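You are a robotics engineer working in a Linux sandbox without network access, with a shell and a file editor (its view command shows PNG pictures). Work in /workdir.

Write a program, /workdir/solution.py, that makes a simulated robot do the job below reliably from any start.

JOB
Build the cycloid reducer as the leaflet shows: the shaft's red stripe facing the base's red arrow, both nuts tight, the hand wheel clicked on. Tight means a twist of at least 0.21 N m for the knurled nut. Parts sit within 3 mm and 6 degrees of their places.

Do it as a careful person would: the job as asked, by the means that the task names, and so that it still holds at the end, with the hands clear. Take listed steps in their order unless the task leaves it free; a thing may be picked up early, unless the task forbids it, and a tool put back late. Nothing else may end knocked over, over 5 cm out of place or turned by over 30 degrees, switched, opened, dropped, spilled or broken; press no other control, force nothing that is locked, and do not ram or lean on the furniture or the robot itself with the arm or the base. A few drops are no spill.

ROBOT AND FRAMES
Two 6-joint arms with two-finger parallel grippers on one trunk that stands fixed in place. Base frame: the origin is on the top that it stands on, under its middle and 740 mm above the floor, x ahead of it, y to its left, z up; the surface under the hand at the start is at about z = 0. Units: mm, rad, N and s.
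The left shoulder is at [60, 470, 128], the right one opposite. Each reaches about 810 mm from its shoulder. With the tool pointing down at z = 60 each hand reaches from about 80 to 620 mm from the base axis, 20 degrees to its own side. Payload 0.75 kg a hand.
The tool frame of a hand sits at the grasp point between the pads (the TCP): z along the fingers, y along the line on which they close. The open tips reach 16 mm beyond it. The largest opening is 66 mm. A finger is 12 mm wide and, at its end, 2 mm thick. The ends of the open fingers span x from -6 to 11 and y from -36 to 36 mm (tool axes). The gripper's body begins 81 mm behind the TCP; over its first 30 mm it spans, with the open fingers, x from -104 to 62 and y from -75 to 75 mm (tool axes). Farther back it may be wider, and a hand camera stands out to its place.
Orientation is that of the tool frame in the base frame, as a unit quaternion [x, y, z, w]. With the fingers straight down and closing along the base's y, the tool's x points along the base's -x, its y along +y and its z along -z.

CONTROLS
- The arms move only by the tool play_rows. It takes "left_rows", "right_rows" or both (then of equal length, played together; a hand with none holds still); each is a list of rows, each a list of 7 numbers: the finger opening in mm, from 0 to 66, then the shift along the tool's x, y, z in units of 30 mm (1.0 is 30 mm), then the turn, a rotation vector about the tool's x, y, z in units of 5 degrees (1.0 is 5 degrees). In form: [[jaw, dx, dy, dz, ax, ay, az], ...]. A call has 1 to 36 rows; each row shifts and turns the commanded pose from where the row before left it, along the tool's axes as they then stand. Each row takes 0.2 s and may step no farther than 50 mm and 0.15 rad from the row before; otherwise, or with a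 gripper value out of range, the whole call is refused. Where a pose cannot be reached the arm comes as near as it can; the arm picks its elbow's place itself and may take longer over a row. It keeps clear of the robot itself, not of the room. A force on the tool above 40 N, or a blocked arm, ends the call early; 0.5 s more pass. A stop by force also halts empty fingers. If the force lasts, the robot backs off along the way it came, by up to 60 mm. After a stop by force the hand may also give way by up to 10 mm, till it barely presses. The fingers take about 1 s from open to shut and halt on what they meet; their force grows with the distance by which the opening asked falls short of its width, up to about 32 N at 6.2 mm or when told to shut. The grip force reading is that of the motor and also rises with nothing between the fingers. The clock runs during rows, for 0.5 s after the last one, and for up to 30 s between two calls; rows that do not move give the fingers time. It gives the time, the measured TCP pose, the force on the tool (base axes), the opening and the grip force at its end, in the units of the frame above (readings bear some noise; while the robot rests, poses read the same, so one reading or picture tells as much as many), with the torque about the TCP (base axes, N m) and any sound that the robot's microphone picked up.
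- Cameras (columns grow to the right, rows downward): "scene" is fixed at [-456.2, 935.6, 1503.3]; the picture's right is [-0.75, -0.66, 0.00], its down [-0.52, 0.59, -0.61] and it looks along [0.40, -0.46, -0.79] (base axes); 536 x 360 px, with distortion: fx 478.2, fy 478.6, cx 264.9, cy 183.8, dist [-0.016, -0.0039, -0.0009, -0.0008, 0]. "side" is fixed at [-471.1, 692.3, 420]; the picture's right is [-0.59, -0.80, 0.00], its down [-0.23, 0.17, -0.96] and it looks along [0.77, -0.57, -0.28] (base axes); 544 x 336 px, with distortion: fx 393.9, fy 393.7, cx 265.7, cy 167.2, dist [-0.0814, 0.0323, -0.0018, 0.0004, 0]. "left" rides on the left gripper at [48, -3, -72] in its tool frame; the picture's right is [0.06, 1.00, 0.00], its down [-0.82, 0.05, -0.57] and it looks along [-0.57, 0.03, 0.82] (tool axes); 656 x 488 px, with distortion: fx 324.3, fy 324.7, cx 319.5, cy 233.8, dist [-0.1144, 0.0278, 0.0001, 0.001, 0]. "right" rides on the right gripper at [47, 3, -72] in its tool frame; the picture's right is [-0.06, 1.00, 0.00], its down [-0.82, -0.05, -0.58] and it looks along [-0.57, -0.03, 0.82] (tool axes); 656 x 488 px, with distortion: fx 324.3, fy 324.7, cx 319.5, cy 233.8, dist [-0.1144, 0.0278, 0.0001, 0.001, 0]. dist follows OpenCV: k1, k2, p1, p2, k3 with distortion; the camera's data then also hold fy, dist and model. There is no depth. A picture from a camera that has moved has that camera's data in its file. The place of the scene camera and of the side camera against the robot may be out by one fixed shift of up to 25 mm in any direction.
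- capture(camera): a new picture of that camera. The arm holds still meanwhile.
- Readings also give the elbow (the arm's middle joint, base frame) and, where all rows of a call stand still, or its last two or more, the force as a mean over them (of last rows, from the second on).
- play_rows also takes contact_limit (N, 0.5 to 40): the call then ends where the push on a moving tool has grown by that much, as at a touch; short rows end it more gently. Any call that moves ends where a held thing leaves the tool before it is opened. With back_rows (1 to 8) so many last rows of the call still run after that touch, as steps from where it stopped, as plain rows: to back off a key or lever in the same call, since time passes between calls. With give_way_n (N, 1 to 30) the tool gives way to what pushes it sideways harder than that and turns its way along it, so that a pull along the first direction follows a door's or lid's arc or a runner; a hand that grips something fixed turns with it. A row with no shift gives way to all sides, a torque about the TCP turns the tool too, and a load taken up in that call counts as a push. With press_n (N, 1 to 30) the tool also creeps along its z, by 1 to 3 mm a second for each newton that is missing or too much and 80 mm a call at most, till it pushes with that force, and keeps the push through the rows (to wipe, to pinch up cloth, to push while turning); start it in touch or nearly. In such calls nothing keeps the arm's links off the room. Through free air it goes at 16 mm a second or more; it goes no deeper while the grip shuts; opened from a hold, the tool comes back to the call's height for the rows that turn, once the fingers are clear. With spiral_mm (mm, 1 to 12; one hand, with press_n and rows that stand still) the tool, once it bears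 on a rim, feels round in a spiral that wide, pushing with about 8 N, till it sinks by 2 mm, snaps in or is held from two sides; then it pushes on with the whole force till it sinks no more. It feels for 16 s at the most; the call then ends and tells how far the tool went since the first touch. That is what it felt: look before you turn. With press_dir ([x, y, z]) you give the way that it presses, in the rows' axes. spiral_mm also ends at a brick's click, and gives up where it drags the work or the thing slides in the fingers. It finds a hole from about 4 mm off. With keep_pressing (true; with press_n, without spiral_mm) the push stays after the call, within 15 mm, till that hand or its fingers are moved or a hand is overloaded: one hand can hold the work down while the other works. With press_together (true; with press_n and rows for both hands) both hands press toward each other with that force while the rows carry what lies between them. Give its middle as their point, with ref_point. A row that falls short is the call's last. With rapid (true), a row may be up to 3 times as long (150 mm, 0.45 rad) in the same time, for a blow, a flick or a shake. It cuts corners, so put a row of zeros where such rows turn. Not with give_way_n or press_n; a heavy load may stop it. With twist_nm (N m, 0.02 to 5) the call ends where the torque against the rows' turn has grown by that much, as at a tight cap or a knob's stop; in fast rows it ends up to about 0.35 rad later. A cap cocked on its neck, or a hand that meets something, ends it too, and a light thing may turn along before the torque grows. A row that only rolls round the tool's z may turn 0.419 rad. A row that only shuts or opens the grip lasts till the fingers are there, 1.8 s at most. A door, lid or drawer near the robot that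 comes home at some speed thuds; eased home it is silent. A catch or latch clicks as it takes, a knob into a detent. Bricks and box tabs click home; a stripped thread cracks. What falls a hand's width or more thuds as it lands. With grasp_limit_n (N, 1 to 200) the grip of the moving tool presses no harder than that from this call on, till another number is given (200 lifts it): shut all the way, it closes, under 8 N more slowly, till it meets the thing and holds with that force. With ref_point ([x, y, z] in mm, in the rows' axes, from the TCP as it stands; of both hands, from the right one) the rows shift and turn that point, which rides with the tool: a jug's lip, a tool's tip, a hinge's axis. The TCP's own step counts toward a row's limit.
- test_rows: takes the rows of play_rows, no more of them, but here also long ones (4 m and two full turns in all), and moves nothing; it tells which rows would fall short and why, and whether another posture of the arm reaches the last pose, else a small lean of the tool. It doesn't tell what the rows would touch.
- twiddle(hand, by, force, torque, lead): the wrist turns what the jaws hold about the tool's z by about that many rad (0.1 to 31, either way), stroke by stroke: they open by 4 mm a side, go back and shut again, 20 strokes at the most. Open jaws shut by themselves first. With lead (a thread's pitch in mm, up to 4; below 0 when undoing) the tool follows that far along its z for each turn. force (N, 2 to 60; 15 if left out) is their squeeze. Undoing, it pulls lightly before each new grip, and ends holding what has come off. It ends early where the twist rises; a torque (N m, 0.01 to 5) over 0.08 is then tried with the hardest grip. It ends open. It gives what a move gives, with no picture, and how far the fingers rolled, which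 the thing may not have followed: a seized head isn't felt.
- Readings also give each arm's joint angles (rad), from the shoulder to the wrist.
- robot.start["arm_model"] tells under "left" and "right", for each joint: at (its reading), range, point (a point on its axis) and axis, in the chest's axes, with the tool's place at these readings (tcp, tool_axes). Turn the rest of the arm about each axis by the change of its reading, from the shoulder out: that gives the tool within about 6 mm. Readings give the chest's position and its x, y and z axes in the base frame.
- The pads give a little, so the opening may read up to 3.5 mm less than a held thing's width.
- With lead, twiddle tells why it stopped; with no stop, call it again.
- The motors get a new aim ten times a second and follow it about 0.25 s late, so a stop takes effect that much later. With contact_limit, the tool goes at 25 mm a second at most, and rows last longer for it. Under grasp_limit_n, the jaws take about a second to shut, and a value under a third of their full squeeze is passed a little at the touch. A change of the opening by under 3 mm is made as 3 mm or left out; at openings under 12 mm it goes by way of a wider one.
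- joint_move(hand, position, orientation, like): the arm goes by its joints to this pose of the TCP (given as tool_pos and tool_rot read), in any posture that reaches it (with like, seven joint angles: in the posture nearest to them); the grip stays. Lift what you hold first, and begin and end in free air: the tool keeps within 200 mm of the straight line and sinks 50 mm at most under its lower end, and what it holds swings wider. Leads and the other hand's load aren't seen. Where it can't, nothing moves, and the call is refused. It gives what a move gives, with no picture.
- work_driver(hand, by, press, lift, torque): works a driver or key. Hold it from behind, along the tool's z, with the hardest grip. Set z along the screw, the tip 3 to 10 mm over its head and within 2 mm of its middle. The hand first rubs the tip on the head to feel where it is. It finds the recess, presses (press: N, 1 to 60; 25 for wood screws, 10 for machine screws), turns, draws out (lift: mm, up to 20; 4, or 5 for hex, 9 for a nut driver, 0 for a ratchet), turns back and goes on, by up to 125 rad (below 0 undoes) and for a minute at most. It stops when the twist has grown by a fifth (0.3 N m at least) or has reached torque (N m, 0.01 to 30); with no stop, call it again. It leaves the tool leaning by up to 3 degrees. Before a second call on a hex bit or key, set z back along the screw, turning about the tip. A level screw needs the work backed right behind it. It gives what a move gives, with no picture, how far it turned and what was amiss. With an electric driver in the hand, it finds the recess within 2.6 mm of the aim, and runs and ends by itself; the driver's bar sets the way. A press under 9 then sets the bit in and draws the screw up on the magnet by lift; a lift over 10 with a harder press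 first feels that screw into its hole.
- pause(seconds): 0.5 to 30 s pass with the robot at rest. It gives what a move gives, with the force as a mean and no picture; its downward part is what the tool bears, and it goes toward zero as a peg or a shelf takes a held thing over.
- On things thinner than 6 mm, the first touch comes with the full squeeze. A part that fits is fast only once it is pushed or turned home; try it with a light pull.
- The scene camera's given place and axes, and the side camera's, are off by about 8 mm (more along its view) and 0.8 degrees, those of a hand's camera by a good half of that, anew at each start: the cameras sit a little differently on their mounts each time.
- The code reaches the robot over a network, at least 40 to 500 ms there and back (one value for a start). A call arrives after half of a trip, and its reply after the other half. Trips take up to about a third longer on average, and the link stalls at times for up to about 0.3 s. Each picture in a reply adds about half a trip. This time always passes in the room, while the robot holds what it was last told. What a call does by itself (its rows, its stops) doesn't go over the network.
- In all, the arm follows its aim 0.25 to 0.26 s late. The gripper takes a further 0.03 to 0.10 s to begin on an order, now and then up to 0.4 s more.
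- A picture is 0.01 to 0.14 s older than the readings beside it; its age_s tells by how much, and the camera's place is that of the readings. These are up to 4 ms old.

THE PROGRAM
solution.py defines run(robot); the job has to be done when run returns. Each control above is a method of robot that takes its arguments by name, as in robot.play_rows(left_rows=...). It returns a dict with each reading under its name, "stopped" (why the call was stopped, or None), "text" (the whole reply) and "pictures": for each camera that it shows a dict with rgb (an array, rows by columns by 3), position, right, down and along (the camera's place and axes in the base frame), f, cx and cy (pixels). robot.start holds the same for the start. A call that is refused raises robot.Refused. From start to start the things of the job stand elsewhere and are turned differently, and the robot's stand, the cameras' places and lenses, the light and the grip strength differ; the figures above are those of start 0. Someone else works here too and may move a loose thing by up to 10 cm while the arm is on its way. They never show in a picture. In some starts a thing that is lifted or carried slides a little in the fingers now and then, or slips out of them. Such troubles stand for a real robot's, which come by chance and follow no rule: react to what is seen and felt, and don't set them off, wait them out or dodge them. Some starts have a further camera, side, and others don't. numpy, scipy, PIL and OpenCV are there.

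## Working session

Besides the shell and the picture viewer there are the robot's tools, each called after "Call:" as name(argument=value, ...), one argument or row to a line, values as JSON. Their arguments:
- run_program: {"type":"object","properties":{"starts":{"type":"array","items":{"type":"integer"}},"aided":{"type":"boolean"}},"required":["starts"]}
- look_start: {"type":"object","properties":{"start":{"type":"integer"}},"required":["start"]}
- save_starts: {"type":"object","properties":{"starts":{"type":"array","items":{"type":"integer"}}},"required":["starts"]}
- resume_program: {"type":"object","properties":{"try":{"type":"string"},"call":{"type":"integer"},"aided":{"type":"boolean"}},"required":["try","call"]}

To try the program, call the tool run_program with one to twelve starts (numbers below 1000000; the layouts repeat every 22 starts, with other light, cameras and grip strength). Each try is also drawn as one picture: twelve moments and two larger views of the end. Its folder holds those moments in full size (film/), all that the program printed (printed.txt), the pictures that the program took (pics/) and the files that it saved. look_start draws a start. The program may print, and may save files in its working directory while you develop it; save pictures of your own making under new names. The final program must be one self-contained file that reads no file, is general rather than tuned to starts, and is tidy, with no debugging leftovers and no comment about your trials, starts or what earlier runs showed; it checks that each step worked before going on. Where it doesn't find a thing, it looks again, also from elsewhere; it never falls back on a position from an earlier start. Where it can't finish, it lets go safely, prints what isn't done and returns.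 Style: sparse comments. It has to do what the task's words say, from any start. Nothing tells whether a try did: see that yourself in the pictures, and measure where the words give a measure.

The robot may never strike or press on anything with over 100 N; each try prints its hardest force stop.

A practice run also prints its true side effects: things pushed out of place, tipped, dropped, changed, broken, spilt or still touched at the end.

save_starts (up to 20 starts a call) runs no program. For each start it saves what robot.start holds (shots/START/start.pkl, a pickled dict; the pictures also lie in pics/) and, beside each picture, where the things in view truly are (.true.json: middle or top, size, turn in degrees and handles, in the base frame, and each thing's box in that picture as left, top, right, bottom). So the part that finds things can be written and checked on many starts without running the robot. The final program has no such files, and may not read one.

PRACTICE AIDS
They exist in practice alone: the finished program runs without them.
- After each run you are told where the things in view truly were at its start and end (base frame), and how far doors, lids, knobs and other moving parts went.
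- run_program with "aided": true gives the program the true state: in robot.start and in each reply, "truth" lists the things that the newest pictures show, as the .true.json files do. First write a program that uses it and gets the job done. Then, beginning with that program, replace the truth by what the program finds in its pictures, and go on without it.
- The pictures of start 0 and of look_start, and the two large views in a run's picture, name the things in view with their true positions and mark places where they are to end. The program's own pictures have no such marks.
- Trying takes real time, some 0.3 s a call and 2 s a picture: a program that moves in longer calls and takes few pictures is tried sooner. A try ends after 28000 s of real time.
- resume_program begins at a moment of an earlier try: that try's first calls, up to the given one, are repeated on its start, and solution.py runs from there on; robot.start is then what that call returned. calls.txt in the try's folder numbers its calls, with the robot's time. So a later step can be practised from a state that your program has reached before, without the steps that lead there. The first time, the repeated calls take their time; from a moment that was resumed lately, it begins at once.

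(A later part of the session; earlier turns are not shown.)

View /workdir/tmp/m.png

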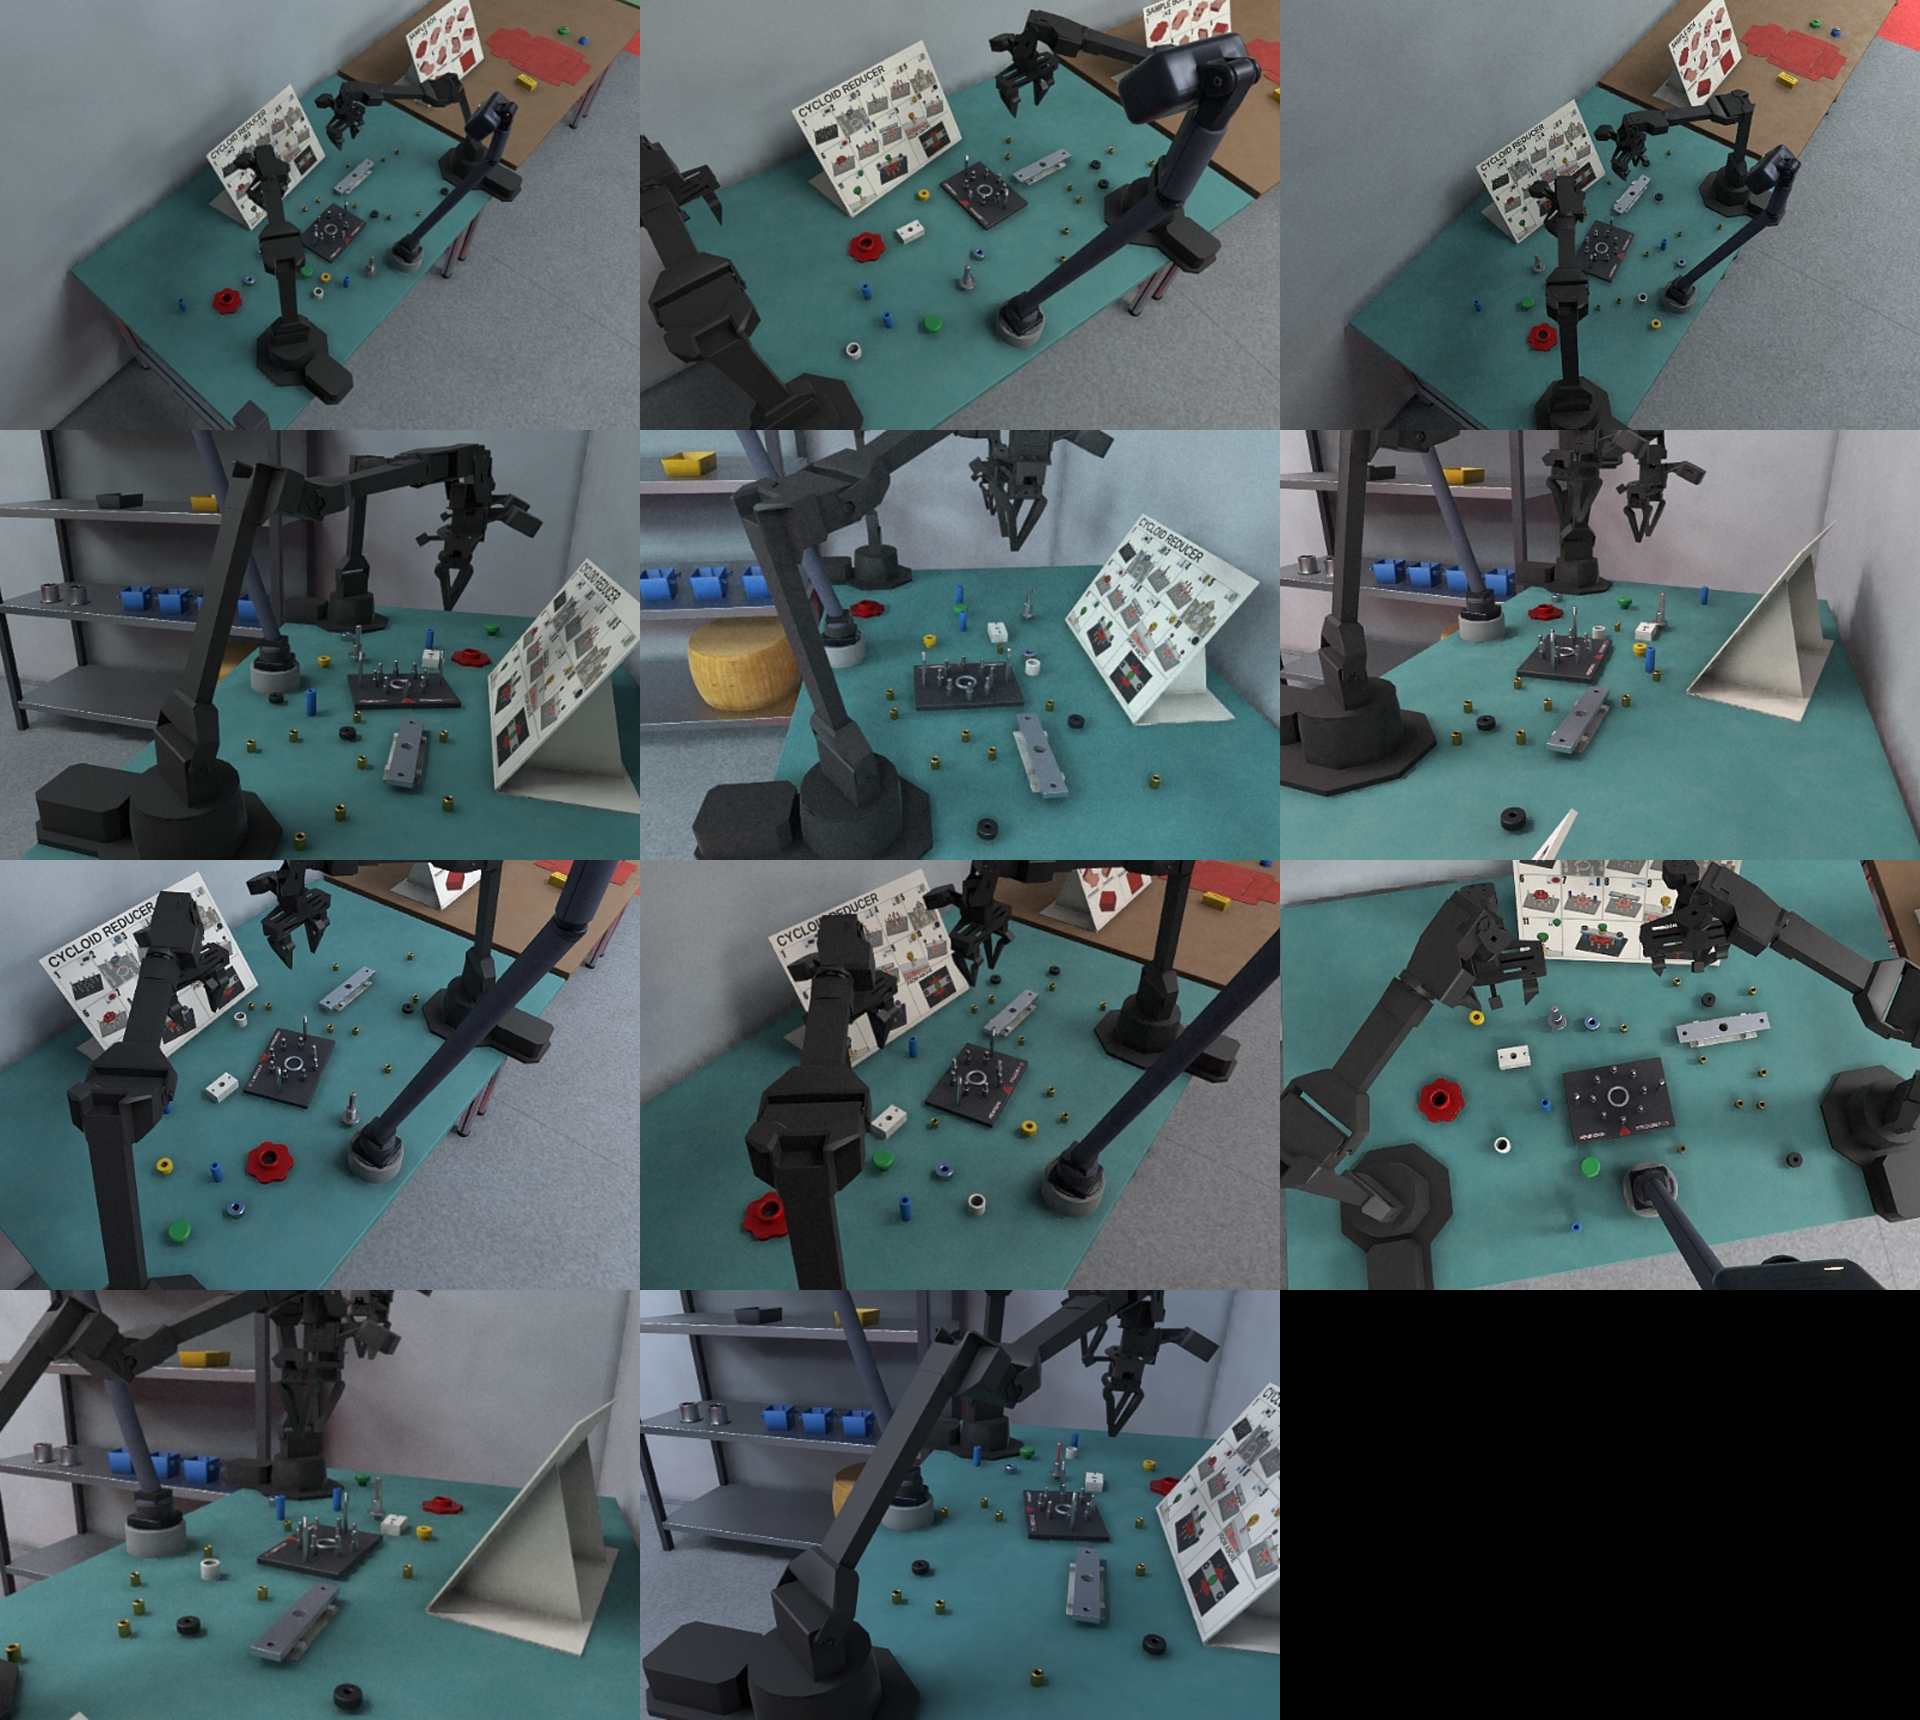

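```bash
cd /workdir; python3 -c "
import json,glob,pickle
for i in range(22):
    d={}
    for f in glob.glob(f'shots/{i}/pics/*.true.json'):
        for t in json.load(open(f))['things']:
            d[(t['name'],tuple(t['centre']))]=t
    s=pickle.load(open(f'shots/{i}/start.pkl','rb'))
    print(i,'L',s['left_tool_pos'],'R',s['right_tool_pos'],list(s['pictures']), s['chest position'])
    print('   ',' | '.join(f\"{k[0].split()[-1]} {k[1][0]:.0f},{k[1][1]:.0f}\"+(f\" y{t['yaw']:.0f}\" if k[0] in('reducer base','bridge bar') else '') for k,t in d.items()))
"

```

```text
0 L [344.6, 237.0, 238.9] R [340.5, -98.2, 237.3] ['scene', 'right', 'left', 'side'] [-0.2, -0.1, 128.2]
    base 245,75 y-87 | bearing 317,386 | shaft 56,114 | roller 139,-97 | roller 316,-300 | roller 378,63 | roller 368,4 | roller 396,-192 | roller 300,-362 | roller 258,-61 | bush 125,282 | disc 319,482 | tube 82,200 | tube 401,583 | bar 340,-160 y-90 | guide 144,226
1 L [396.0, 470.7, 267.3] R [332.6, -253.5, 272.6] ['scene', 'right', 'left', 'side'] [-0.0, 0.1, 128.1]
    base 354,-163 y-176 | bearing 199,-38 | shaft 147,33 | roller 484,-353 | roller 429,-307 | roller 74,-194 | roller 176,-631 | roller 191,-361 | roller 134,-260 | roller 279,-573 | roller 237,-371 | bush 146,324 | disc 373,175 | tube 250,238 | tube 162,233 | bar 340,-360 y-90
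2 L [337.0, 110.2, 237.6] R [307.5, -175.9, 238.6] ['scene', 'right', 'left', 'side'] [0.0, -0.1, 127.9]
    base 292,-16 y-80 | bearing 57,-116 | shaft 422,157 | roller 147,112 | roller 331,-509 | roller 425,-106 | roller 21,-313 | roller 186,167 | roller 166,-82 | roller 117,-212 | roller 434,-266 | bush 91,66 | disc 268,337 | tube 135,-137 | tube 486,373 | bar 335,-260 y-91
3 L [347.5, 233.6, 239.5] R [336.5, -110.8, 238.3] ['scene', 'right', 'left', 'side'] [-0.0, 0.0, 128.0]
    base 253,28 y18 | bearing 80,316 | shaft 135,175 | roller 357,-322 | roller 105,-207 | roller 51,-256 | roller 190,-444 | roller 223,-379 | roller 193,-114 | roller 228,-254 | roller 343,-142 | bush -9,90 | disc 390,254 | tube 107,-108 | tube 290,309 | bar 290,-210 y-90
4 L [395.6, 469.6, 203.9] R [285.5, -306.1, 353.1] ['scene', 'right', 'left', 'side'] [-0.2, 0.0, 128.0]
    base 250,-145 y180 | bearing 398,-46 | shaft 440,145 | roller 393,-231 | roller 498,-436 | roller 104,-169 | roller 230,-303 | roller 342,-14 | roller 175,-363 | roller 112,-229 | roller 267,-350 | bush 393,-100 | disc 39,231 | tube 284,261 | tube 274,103 | bar 340,-360 y-90
5 L [344.7, 82.9, 237.8] R [262.9, -122.9, 293.9] ['scene', 'right', 'left', 'side'] [-0.2, -0.1, 128.0]
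    base 232,-76 y95 | bearing 62,299 | shaft 372,168 | roller 390,-224 | roller 281,124 | roller 192,-223 | roller 273,-383 | roller 419,-110 | roller 154,-326 | roller 187,-415 | roller 273,-279 | bush 254,65 | disc 80,174 | tube 398,-75 | tube 448,413 | bar 340,-310 y-90
6 L [345.1, 82.0, 238.1] R [316.1, -159.8, 239.4] ['scene', 'right', 'left', 'side'] [-0.1, -0.0, 128.1]
    base 280,-76 y112 | bearing 127,241 | shaft 91,-43 | roller 423,-415 | roller 110,-203 | roller 190,-440 | roller 295,-581 | roller 453,-186 | roller 286,-221 | roller 487,-159 | roller 236,-252 | bush 470,-107 | disc 149,131 | tube 399,176 | tube 201,217 | bar 340,-360 y-90
7 L [331.6, 125.9, 237.2] R [309.7, -171.5, 238.6] ['scene', 'right', 'left', 'side'] [-0.0, -0.1, 127.9]
    base 276,-126 y-80 | bearing 196,97 | shaft 444,141 | roller 87,-140 | roller 278,17 | roller 423,-325 | roller 411,-382 | roller 272,-290 | roller 142,-186 | roller 182,-516 | roller 319,-517 | bush 112,121 | disc 371,331 | tube 440,-118 | tube 197,202 | bar 340,-360 y-90
8 L [300.7, 187.1, 289.3] R [340.1, -99.5, 237.0] ['scene', 'right', 'left', 'side'] [-0.1, 0.1, 128.0]
    base 179,25 y-90 | bearing 346,49 | shaft 360,118 | roller 64,-77 | roller 132,-207 | roller 324,-13 | roller 407,-141 | roller 123,-250 | roller 186,-269 | roller 362,-291 | roller 233,-156 | bush 129,259 | disc 237,369 | tube 190,166 | tube -44,144 | bar 290,-210 y-90
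9 L [277.8, 313.8, 330.5] R [289.7, -16.1, 236.0] ['scene', 'right', 'left', 'side'] [0.3, -0.0, 128.0]
    base 270,97 y-94 | bearing 68,319 | shaft 300,312 | roller 167,174 | roller 259,-105 | roller 103,-1 | roller 426,52 | roller 79,-354 | roller 68,-139 | roller 153,-260 | roller 132,-208 | bush 152,-69 | disc 410,446 | tube 123,235 | tube 205,342 | bar 340,-160 y-90
10 L [303.4, 182.6, 302.8] R [350.6, -54.4, 236.0] ['scene', 'right', 'left', 'side'] [0.0, -0.3, 127.7]
    base 290,86 y-80 | bearing 157,300 | shaft 267,283 | roller 434,78 | roller 141,-268 | roller 67,26 | roller 287,-371 | roller 133,91 | roller 74,-260 | roller 173,39 | roller 423,-94 | bush 293,451 | disc 517,288 | tube 68,327 | tube 297,509 | bar 340,-160 y-90
11 L [333.7, 376.1, 240.0] R [289.6, -18.3, 237.8] ['scene', 'right', 'left', 'side'] [0.2, 0.0, 128.1]
    base 303,91 y-77 | bearing 253,326 | shaft 375,335 | roller 162,46 | roller 448,39 | roller 71,-245 | roller 285,-278 | roller 187,-175 | roller 24,-101 | roller 435,6 | roller 232,-240 | bush 449,99 | disc 521,317 | tube 174,161 | tube 294,455 | bar 340,-160 y-90
12 L [316.0, 160.3, 238.1] R [318.4, -156.3, 276.9] ['scene', 'right', 'left', 'side'] [0.1, -0.1, 128.1]
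    base 249,-6 y-86 | bearing 121,-53 | shaft 377,94 | roller 31,-65 | roller 289,-415 | roller 278,-359 | roller 358,-45 | roller 436,-242 | roller 385,6 | roller 149,-172 | roller -13,-93 | bush 177,313 | disc 270,288 | tube 94,71 | tube 220,366 | bar 340,-260 y-90
13 L [416.1, 339.3, 238.5] R [345.6, -78.0, 236.3] ['scene', 'right', 'left', 'side'] [-0.0, 0.1, 127.9]
    base 272,94 y-97 | bearing 270,265 | shaft 55,212 | roller 138,173 | roller 286,-265 | roller 311,-300 | roller 402,-128 | roller 434,-94 | roller 192,-45 | roller 149,-142 | roller 277,-39 | bush 154,282 | disc 283,376 | tube 337,468 | tube 429,351 | bar 340,-160 y-90
14 L [273.8, 366.3, 357.9] R [396.0, -469.6, 204.8] ['scene', 'right', 'left', 'side'] [-0.0, 0.0, 128.0]
    base 190,116 y-123 | bearing 452,93 | shaft -8,330 | roller 71,-61 | roller 137,-305 | roller 416,-301 | roller 260,-98 | roller 175,-346 | roller 128,-235 | roller 170,-133 | roller 377,41 | bush 110,335 | disc 254,574 | tube 280,295 | tube 45,203 | bar 340,-160 y-90
15 L [349.5, 229.0, 239.8] R [283.7, -61.5, 283.0] ['scene', 'right', 'left', 'side'] [0.1, -0.0, 127.9]
    base 238,-35 y91 | bearing 371,72 | shaft 271,239 | roller 315,-462 | roller 202,-293 | roller 261,-439 | roller -8,-336 | roller 162,-367 | roller 206,103 | roller 69,-51 | roller 361,-110 | bush 191,-205 | disc 74,229 | tube 214,195 | tube 305,398 | bar 340,-260 y-90
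16 L [355.9, 219.7, 238.3] R [339.6, -100.1, 236.6] ['scene', 'right', 'left', 'side'] [0.0, 0.2, 127.8]
    base 246,16 y-90 | bearing 93,166 | shaft 244,447 | roller 225,-423 | roller 183,-360 | roller 292,-536 | roller 263,-149 | roller 417,-52 | roller 101,49 | roller 326,-445 | roller 155,-244 | bush 200,-134 | disc 403,303 | tube 422,19 | tube 384,74 | bar 340,-260 y-90
17 L [287.2, 40.7, 260.6] R [282.3, -214.0, 296.0] ['scene', 'right', 'left', 'side'] [-0.0, 0.2, 128.0]
    base 283,-125 y-95 | bearing 143,24 | shaft 425,265 | roller 86,-13 | roller 385,-256 | roller 405,-134 | roller 409,-206 | roller 116,-278 | roller 261,-502 | roller 59,-346 | roller 270,-466 | bush 512,159 | disc 309,176 | tube 144,163 | tube 98,102 | bar 340,-360 y-90
18 L [317.1, 158.1, 239.0] R [316.0, -159.7, 239.2] ['scene', 'right', 'left', 'side'] [0.0, 0.2, 128.1]
    base 345,-23 y-73 | bearing 440,149 | shaft 82,331 | roller 59,-318 | roller 190,-259 | roller 221,-58 | roller 435,-172 | roller 246,-507 | roller 216,125 | roller 268,-338 | roller 162,17 | bush 284,393 | disc 356,295 | tube 215,-113 | tube 222,412 | bar 340,-260 y-90
19 L [313.7, 165.4, 238.4] R [324.8, -141.7, 237.7] ['scene', 'right', 'left', 'side'] [-0.1, 0.1, 128.1]
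    base 263,-16 y-90 | bearing 382,-16 | shaft 390,266 | roller 173,-192 | roller 222,-150 | roller 224,-244 | roller 85,-194 | roller 411,-303 | roller 162,-372 | roller 214,-421 | roller 461,-157 | bush 53,123 | disc 290,358 | tube 94,-14 | tube 378,92 | bar 340,-260 y-90
20 L [315.6, 160.1, 238.1] R [318.9, -154.4, 237.8] ['scene', 'right', 'left', 'side'] [0.2, 0.3, 128.1]
    base 278,-92 y-95 | bearing 451,-96 | shaft 409,-35 | roller 440,-381 | roller 131,-90 | roller 395,-112 | roller 256,-471 | roller 175,-478 | roller 266,-405 | roller 61,-124 | roller 384,-440 | bush 441,28 | disc 324,415 | tube 163,-28 | tube 450,95 | bar 340,-360 y-90
21 L [396.7, 470.0, 297.3] R [341.2, -456.8, 301.1] ['scene', 'right', 'left', 'side'] [0.1, 0.0, 128.2]
    base 316,-99 y-56 | bearing 114,-237 | shaft 370,168 | roller 210,-488 | roller 252,-411 | roller 277,-533 | roller 468,-131 | roller 176,-218 | roller 436,-478 | roller 262,-278 | roller 480,-372 | bush 173,132 | disc 227,386 | tube 280,51 | tube 248,176 | bar 340,-360 y-90
```

Call:
look_start(
  start=8,
)

```text
time_s: 0.0
left_tool_pos: [300.7, 187.1, 289.3]
left_tool_rot: [0.0, 1.0, 0.004, -0.004]
left_force: [-0.5, 0.1, -0.1]
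left_wrist_torque: [0.02, 0.02, 0.06]
left_finger_gap: 66.0
left_grip_force: 0.0
left_joint angles: [0.866, 0.073, 0.0, 1.274, 0.002, 1.806, 0.864]
left_elbow: [113.1, 408.0, 423.1]
right_tool_pos: [340.1, -99.5, 237.0]
right_tool_rot: [-0.001, 1.0, -0.006, -0.004]
right_force: [-0.9, -0.3, 0.0]
right_wrist_torque: [0.05, -0.05, -0.03]
right_finger_gap: 66.0
right_grip_force: 0.1
right_joint angles: [0.923, 0.403, 0.0, 0.979, 0.0, 1.773, 0.922]
right_elbow: [164.0, -332.1, 380.8]
chest position: [-0.1, 0.1, 128.0]
chest axes: [[1.0, 0.0004, 0.0], [-0.0004, 1.0, 0.0], [0.0, 0.0, 1.0]]
pictures: runs/003_start8/pics/000_scene.png, runs/003_start8/pics/000_right.png, runs/003_start8/pics/000_left.png, runs/003_start8/pics/000_side.png
```

```bash
cd /workdir; ls; python3 -c "
import cv2, numpy as np
ims=[cv2.imread(f'shots/{i}/pics/000_{c}.png') for i in (2,8,12) for c in ('left','right')]
ims=[cv2.rotate(i,cv2.ROTATE_180) for i in ims]
cv2.imwrite('tmp/m.png',np.vstack([np.hstack(ims[r*2:r*2+2]) for r in range(3)]))
"
```

```text
pics
runs
shots
start0
tmp
```

View /workdir/tmp/m.png

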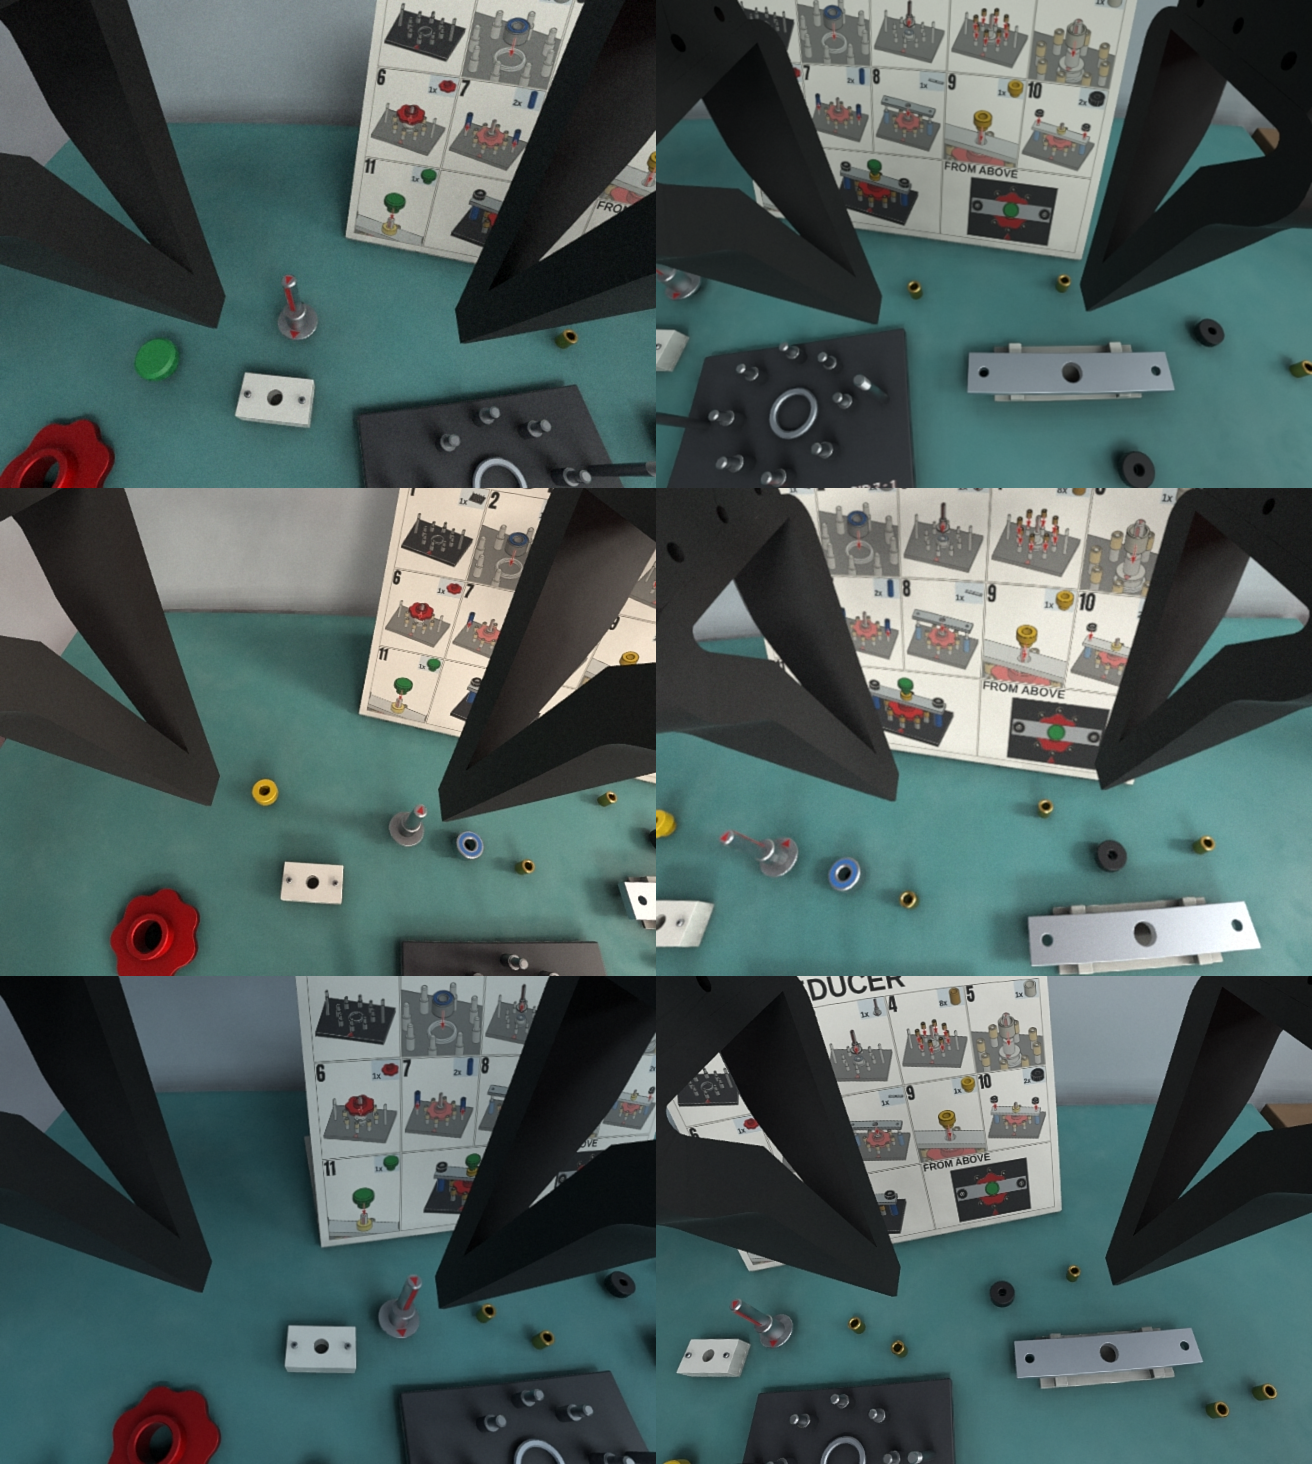

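```bash
cd /workdir; cat > solution.py <<'EOF'
import numpy as np, os, pickle
from scipy.spatial.transform import Rotation as Rot

def down(yaw=0., tilt=0.):
    return Rot.from_euler('z',yaw,degrees=True)*Rot.from_euler('y',-tilt,degrees=True)*Rot.from_quat([0,1,0,0])

def run(robot):
    print(os.getcwd(), os.listdir('.'), [a for a in dir(robot) if not a.startswith('_')])
    st={'r':robot.start}
    print(robot.start.get('truth'))
    def go(hand,p,R,jaw=66):
        r=st['r']
        p0=np.array(r[hand+'_tool_pos']); R0=Rot.from_quat(r[hand+'_tool_rot'])
        p=np.array(p,float)
        dv=(R0.inv()*R).as_rotvec()
        n=int(max(np.linalg.norm(p-p0)/30,np.linalg.norm(dv)/0.12))+1
        rows=[]
        for i in range(n):
            Ri=R0*Rot.from_rotvec(dv*i/n)
            rows.append([jaw,*(Ri.inv().apply((p-p0)/n)/30),*(np.degrees(dv/n)/5)])
        rows+= [[jaw,0,0,0,0,0,0]]*2
        r=robot.play_rows(**{hand+'_rows':[[float(x) for x in q] for q in rows]})
        st['r']=r
        p1=np.array(r[hand+'_tool_pos']); R1=Rot.from_quat(r[hand+'_tool_rot'])
        print(hand,'aim',p,'err',(p1-p).round(1),np.degrees((R1*R.inv()).as_rotvec()).round(2),r['stopped'],list(r['pictures']),r['time_s'])
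        return r
    r=go('left',[300,350,280],down())
    print(r['text'], list(r))
    for (p,t) in [([380,-60,280],25),([400,-100,200],25),([400,0,200],25),([400,60,200],25),([420,60,300],25),([420,-20,300],25),([420,-100,300],25)]:
        go('right',p,down(0,t))
        r=robot.capture(camera='right')
    print(r['text'], list(r))
    print(r.get('truth'))
EOF
```

```text
(no output)
```

Call:
run_program(
  starts=[8],
  aided=true,
)

```text
start 8: the program ran to its end; ended at 14 s after 15 calls; force stops 0; side effects: none; picture: runs/004_start8/film.png
truly, at the start (base frame, mm): reducer base middle [179.0, 25.0, 44.0], turned -90.0 degrees; ball bearing middle [346.0, 49.0, 9.0], turned -28.0 degrees; cam shaft middle [360.0, 118.0, 44.0], turned 70.0 degrees; brass roller middle [64.0, -77.0, 9.0], turned -128.0 degrees; brass roller middle [132.0, -207.0, 9.0], turned -129.0 degrees; brass roller middle [324.0, -13.0, 9.0], turned -60.0 degrees; brass roller middle [407.0, -141.0, 9.0], turned 12.0 degrees; brass roller middle [123.0, -250.0, 9.0], turned -80.0 degrees; brass roller middle [186.0, -269.0, 9.0], turned -120.0 degrees; brass roller middle [362.0, -291.0, 9.0], turned 86.0 degrees; brass roller middle [233.0, -156.0, 9.0], turned -92.0 degrees; cam bush middle [129.0, 259.0, 12.0], turned 57.0 degrees; lobed disc middle [237.0, 369.0, 12.0], turned 9.0 degrees; spacer tube middle [190.0, 166.0, 24.0], turned -60.0 degrees; spacer tube middle [-44.0, 144.0, 24.0], turned 135.0 degrees; bridge bar middle [290.0, -210.0, 17.0], turned -90.0 degrees
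truly, at the end (base frame, mm): reducer base middle [179.0, 25.0, 44.0], turned -90.0 degrees; ball bearing middle [346.0, 49.0, 9.0], turned -28.0 degrees; cam shaft middle [360.0, 118.0, 44.0], turned 70.0 degrees; brass roller middle [64.0, -77.0, 9.0], turned -128.0 degrees; brass roller middle [132.0, -207.0, 9.0], turned -129.0 degrees; brass roller middle [324.0, -13.0, 9.0], turned -60.0 degrees; brass roller middle [407.0, -141.0, 9.0], turned 12.0 degrees; brass roller middle [123.0, -250.0, 9.0], turned -80.0 degrees; brass roller middle [186.0, -269.0, 9.0], turned -120.0 degrees; brass roller middle [362.0, -291.0, 9.0], turned 86.0 degrees; brass roller middle [233.0, -156.0, 9.0], turned -92.0 degrees; cam bush middle [129.0, 259.0, 12.0], turned 57.0 degrees; lobed disc middle [237.0, 369.0, 12.0], turned 9.0 degrees; spacer tube middle [190.0, 166.0, 24.0], turned -60.0 degrees; spacer tube middle [-44.0, 144.0, 24.0], turned 135.0 degrees; bridge bar middle [290.0, -210.0, 17.0], turned -90.0 degrees
right aim [420.  60. 300.] err [-20.1 -44.1 -90.7] [ 0.72 -0.54 -0.07] None [] 10.2
right aim [420. -20. 300.] err [-19.6  36.4 -98.4] [-0.09 -0.18 -0.14] None [] 11.1
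right aim [ 420. -100.  300.] err [ 0.2  5.1 -5.3] [ 0.14 -0.07 -0.09] None [] 13.6
taken ['stopped', 'text', 'taken', 'truth', 'pictures']
[{'name': 'reducer base', 'centre': [179.0, 25.0, 44.0], 'size': [200.0, 144.0, 88.0], 'yaw': -90.0, 'tilt': 0, 'foot_top_z': [0.0, 88.0]}, {'name': 'ball bearing', 'centre': [346.0, 49.0, 9.0], 'size': [30.0, 30.0, 18.0], 'yaw': -28.0, 'tilt': 0, 'foot_top_z': [0.0, 18.0]}, {'name': 'cam shaft', 'centre': [360.0, 118.0, 44.0], 'size': [38.0, 38.0, 88.0], 'yaw': 70.0, 'tilt': 0, 'foot_top_z': [0.0, 88.0]}, {'name': 'brass roller', 'centre': [64.0, -77.0, 9.0], 'size': [14.0, 14.0, 18.0], 'yaw': -128.0, 'tilt': 0, 'foot_top_z': [0.0, 18.0]}, {'name': 'brass roller', 'centre': [132.0, -207.0, 9.0], 'size': [14.0, 14.0, 18.0], 'yaw': -129.0, 'tilt': 0, 'foot_top_z': [0.0, 18.0]}, {'name': 'brass roller', 'centre': [324.0, -13.0, 9.0], 'size': [14.0, 14.0, 18.0], 'yaw': -60.0, 'tilt': 0, 'foot_top_z': [0.0, 18.0]}, {'name': 'brass roller', 'centre': [407.0, -141.0, 9.0], 'size': [14.0, 14.0, 18.0], 'yaw': 12.0, 'tilt': 0, 'foot_top_z': [0.0, 18.0]}, {'name': 'brass roller', 'centre': [123.0, -250.0, 9.0], 'size': [14.0, 14.0, 18.0], 'yaw': -80.0, 'tilt': 0, 'foot_top_z': [0.0, 18.0]}, {'name': 'brass roller', 'centre': [186.0, -269.0, 9.0], 'size': [14.0, 14.0, 18.0], 'yaw': -120.0, 'tilt': 0, 'foot_top_z': [0.0, 18.0]}, {'name': 'brass roller', 'centre': [362.0, -291.0, 9.0], 'size': [14.0, 14.0, 18.0], 'yaw': 86.0, 'tilt': 0, 'foot_top_z': [0.0, 18.0]}, {'name': 'brass roller', 'centre': [233.0, -156.0, 9.0], 'size': [14.0, 14.0, 18.0], 'yaw': -92.0, 'tilt': 0, 'foot_top_z': [0.0, 18.0]}, {'name': 'cam bush', 'centre': [129.0, 259.0, 12.0], 'size': [28.0, 28.0, 24.0], 'yaw': 57.0, 'tilt': 0, 'foot_top_z': [0.0, 24.0]}, {'name': 'lobed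 disc', 'centre': [237.0, 369.0, 12.0], 'size': [89.0, 88.0, 24.0], 'yaw': 9.0, 'tilt': 0, 'foot_top_z': [0.0, 24.0]}, {'name': 'spacer tube', 'centre': [190.0, 166.0, 24.0], 'size': [18.0, 18.0, 48.0], 'yaw': -60.0, 'tilt': 0, 'foot_top_z': [0.0, 48.0]}, {'name': 'spacer tube', 'centre': [-44.0, 144.0, 24.0], 'size': [18.0, 18.0, 48.0], 'yaw': 135.0, 'tilt': 0, 'foot_top_z': [0.0, 48.0]}, {'name': 'bridge bar', 'centre': [290.0, -210.0, 17.0], 'size': [188.0, 36.0, 10.0], 'yaw': -90.0, 'tilt': 0, 'foot_top_z': [12.0, 22.0]}]
```

```bash
cd /workdir; ls -R runs/004_start8 | head -50; cut -c1-400 runs/004_start8/printed.txt; cat runs/004_start8/calls.txt | cut -c1-300
```

```text
runs/004_start8:
calls.txt
film
film.png
pics
printed.txt
solution.py

runs/004_start8/film:
00_0s.png
01_0s.png
02_6s.png
03_6s.png
04_6s.png
05_6s.png
06_11s.png
07_11s.png
08_11s.png
09_11s.png
10_14s.png
11_14s.png

runs/004_start8/pics:
000_left.json
000_left.png
000_right.json
000_right.png
000_scene.json
000_scene.png
000_side.json
000_side.png
003_right.json
003_right.png
006_right.json
006_right.png
008_right.json
008_right.png
010_right.json
010_right.png
012_right.json
012_right.png
015_right.json
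015_right.png
017_right.json
017_right.png
/workdir/runs/004_start8 ['.link', 'solution.py', 'printed.txt', 'pics'] ['Refused', 'start']
[{'name': 'reducer base', 'centre': [179.0, 25.0, 44.0], 'size': [200.0, 144.0, 88.0], 'yaw': -90.0, 'tilt': 0, 'foot_top_z': [0.0, 88.0]}, {'name': 'ball bearing', 'centre': [346.0, 49.0, 9.0], 'size': [30.0, 30.0, 18.0], 'yaw': -28.0, 'tilt': 0, 'foot_top_z': [0.0, 18.0]}, {'name': 'cam shaft', 'centre': [360.0, 118.0, 44.0], 'size': [38.0, 38.0, 88.0], 'yaw': 70.0, 'tilt': 0, 'foot_top_z': [0.0
left aim [300. 350. 280.] err [ 1.1 -1.1 -2.6] [0.11 0.69 0.23] None [] 2.2
time_s: 2.2
left_tool_pos: [301.1, 348.9, 277.4]
left_tool_rot: [-0.002, 1.0, 0.001, -0.006]
left_force: [10.7, -6.8, 8.6]
left_mean force: [10.9, -6.06, 8.89]
left_wrist_torque: [0.23, 0.24, 0.04]
left_finger_gap: 66.0
left_grip_force: 0.1
left_joint angles: [0.463, -0.276, 0.0, 1.7, 0.003, 1.731, 0.464]
left_elbow: [37.9, 481.1, 433.0]
right_tool_pos: [339.9, -99.9, 237.4]
right_tool_rot: [-0.001, 1.0, -0.006, -0.005]
right_force: [-7.6, -9.4, -8.2]
right_mean force: [-8.07, -10.25, -8.39]
right_wrist_torque: [0.35, -0.27, 0.01]
right_finger_gap: 66.0
right_grip_force: 0.1
right_joint angles: [0.923, 0.403, 0.0, 0.977, 0.0, 1.777, 0.922]
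right_elbow: [164.0, -332.1, 380.8]
left joints allow a turn about the tool's z of: [3.491, -2.443]
chest position: [-0.1, 0.1, 128.0]
chest axes: [[1.0, 0.0, 0.0], [0.0, 1.0, 0.0], [0.0, 0.0, 1.0]] ['stopped', 'text', 'time_s', 'left_tool_pos', 'left_tool_rot', 'left_force', 'left_mean force', 'left_wrist_torque', 'left_finger_gap', 'left_grip_force', 'left_joint angles', 'left_elbow', 'right_tool_pos', 'right_tool_rot', 'right_force', 'right_mean force', 'right_wrist_torque', 'right_finger_gap', 'right_grip_force', 'right_joint
right aim [380. -60. 280.] err [-1.7 -4.5  3.8] [0.11 0.18 0.02] None [] 4.0
right aim [ 400. -100.  200.] err [  0.5   6.2 -14.9] [-1.11  0.76  0.22] None [] 6.0
right aim [400.   0. 200.] err [ 2.4 -3.3 16. ] [ 1.38 -1.24 -0.4 ] None [] 7.9
right aim [400.  60. 200.] err [  1.  -44.1  12.2] [ 1.36 -1.01 -0.29] None [] 9.1
right aim [420.  60. 300.] err [-20.1 -44.1 -90.7] [ 0.72 -0.54 -0.07] None [] 10.2
right aim [420. -20. 300.] err [-19.6  36.4 -98.4] [-0.09 -0.18 -0.14] None [] 11.1
right aim [ 420. -100.  300.] err [ 0.2  5.1 -5.3] [ 0.14 -0.07 -0.09] None [] 13.6
taken ['stopped', 'text', 'taken', 'truth', 'pictures']
[{'name': 'reducer base', 'centre': [179.0, 25.0, 44.0], 'size': [200.0, 144.0, 88.0], 'yaw': -90.0, 'tilt': 0, 'foot_top_z': [0.0, 88.0]}, {'name': 'ball bearing', 'centre': [346.0, 49.0, 9.0], 'size': [30.0, 30.0, 18.0], 'yaw': -28.0, 'tilt': 0, 'foot_top_z': [0.0, 18.0]}, {'name': 'cam shaft', 'centre': [360.0, 118.0, 44.0], 'size': [38.0, 38.0, 88.0], 'yaw': 70.0, 'tilt': 0, 'foot_top_z': [0.0
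1 2.2 s play_rows
2 4.0 s play_rows
3 4.1 s capture
4 6.0 s play_rows
5 6.1 s capture
6 7.9 s play_rows
7 8.0 s capture
8 9.1 s play_rows
9 9.2 s capture
10 10.2 s play_rows
11 10.3 s capture
12 11.1 s play_rows
13 11.2 s capture
14 13.6 s play_rows
15 13.7 s capture
```

View /workdir/runs/004_start8/film.png

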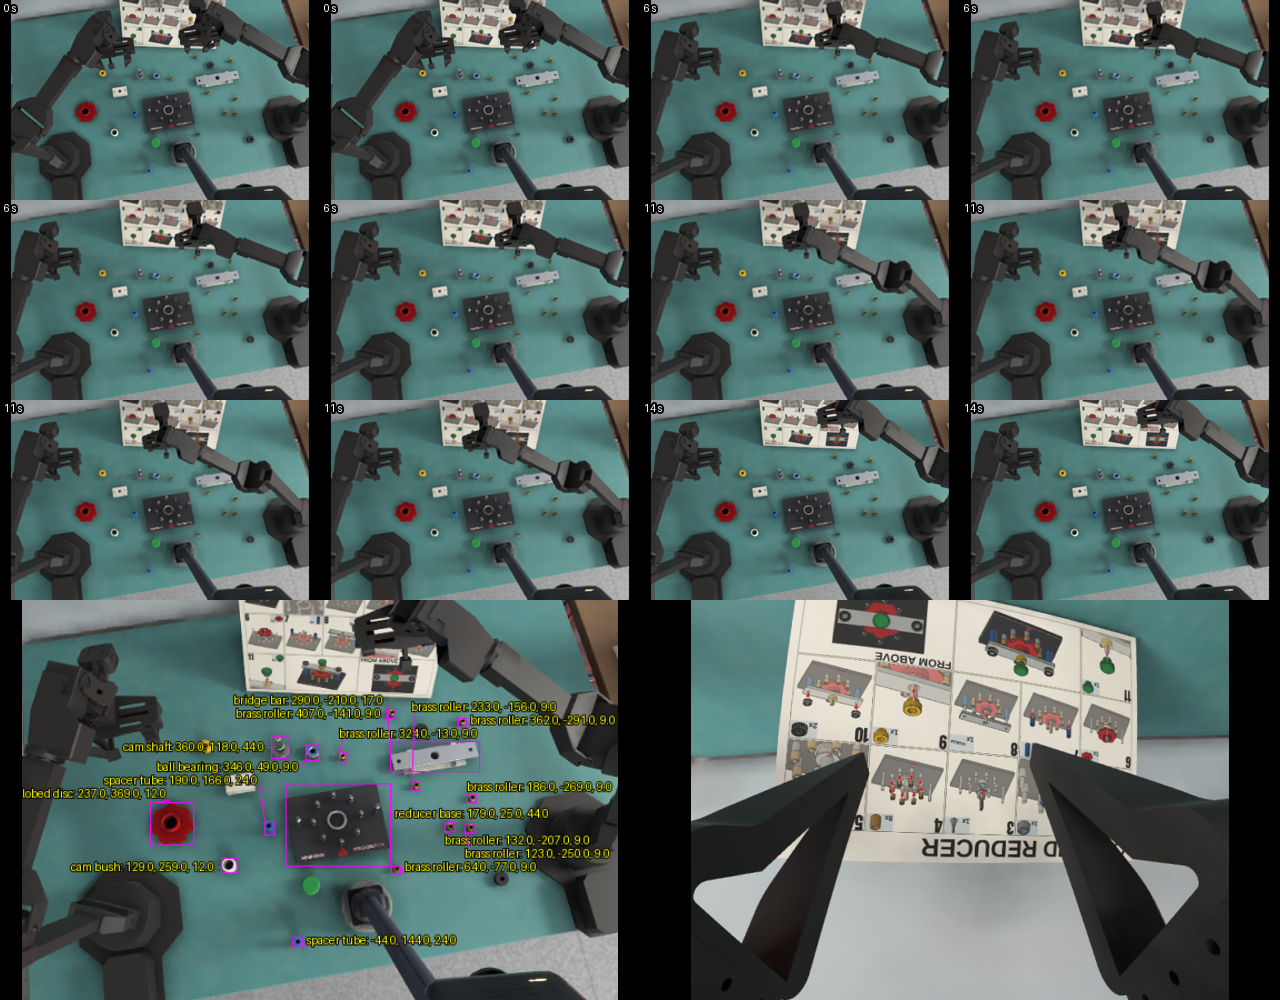

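```bash
cd /workdir; python3 -c "
import cv2, numpy as np
ims=[cv2.imread(f'runs/004_start8/pics/{i:03d}_right.png') for i in (6,8,10,17)]
ims=[cv2.resize(cv2.rotate(i,cv2.ROTATE_180),None,fx=1.5,fy=1.5,interpolation=cv2.INTER_CUBIC) for i in ims]
cv2.imwrite('tmp/m.png',np.vstack([np.hstack(ims[r*2:r*2+2]) for r in range(2)]))
"
```

```text
(no output)
```

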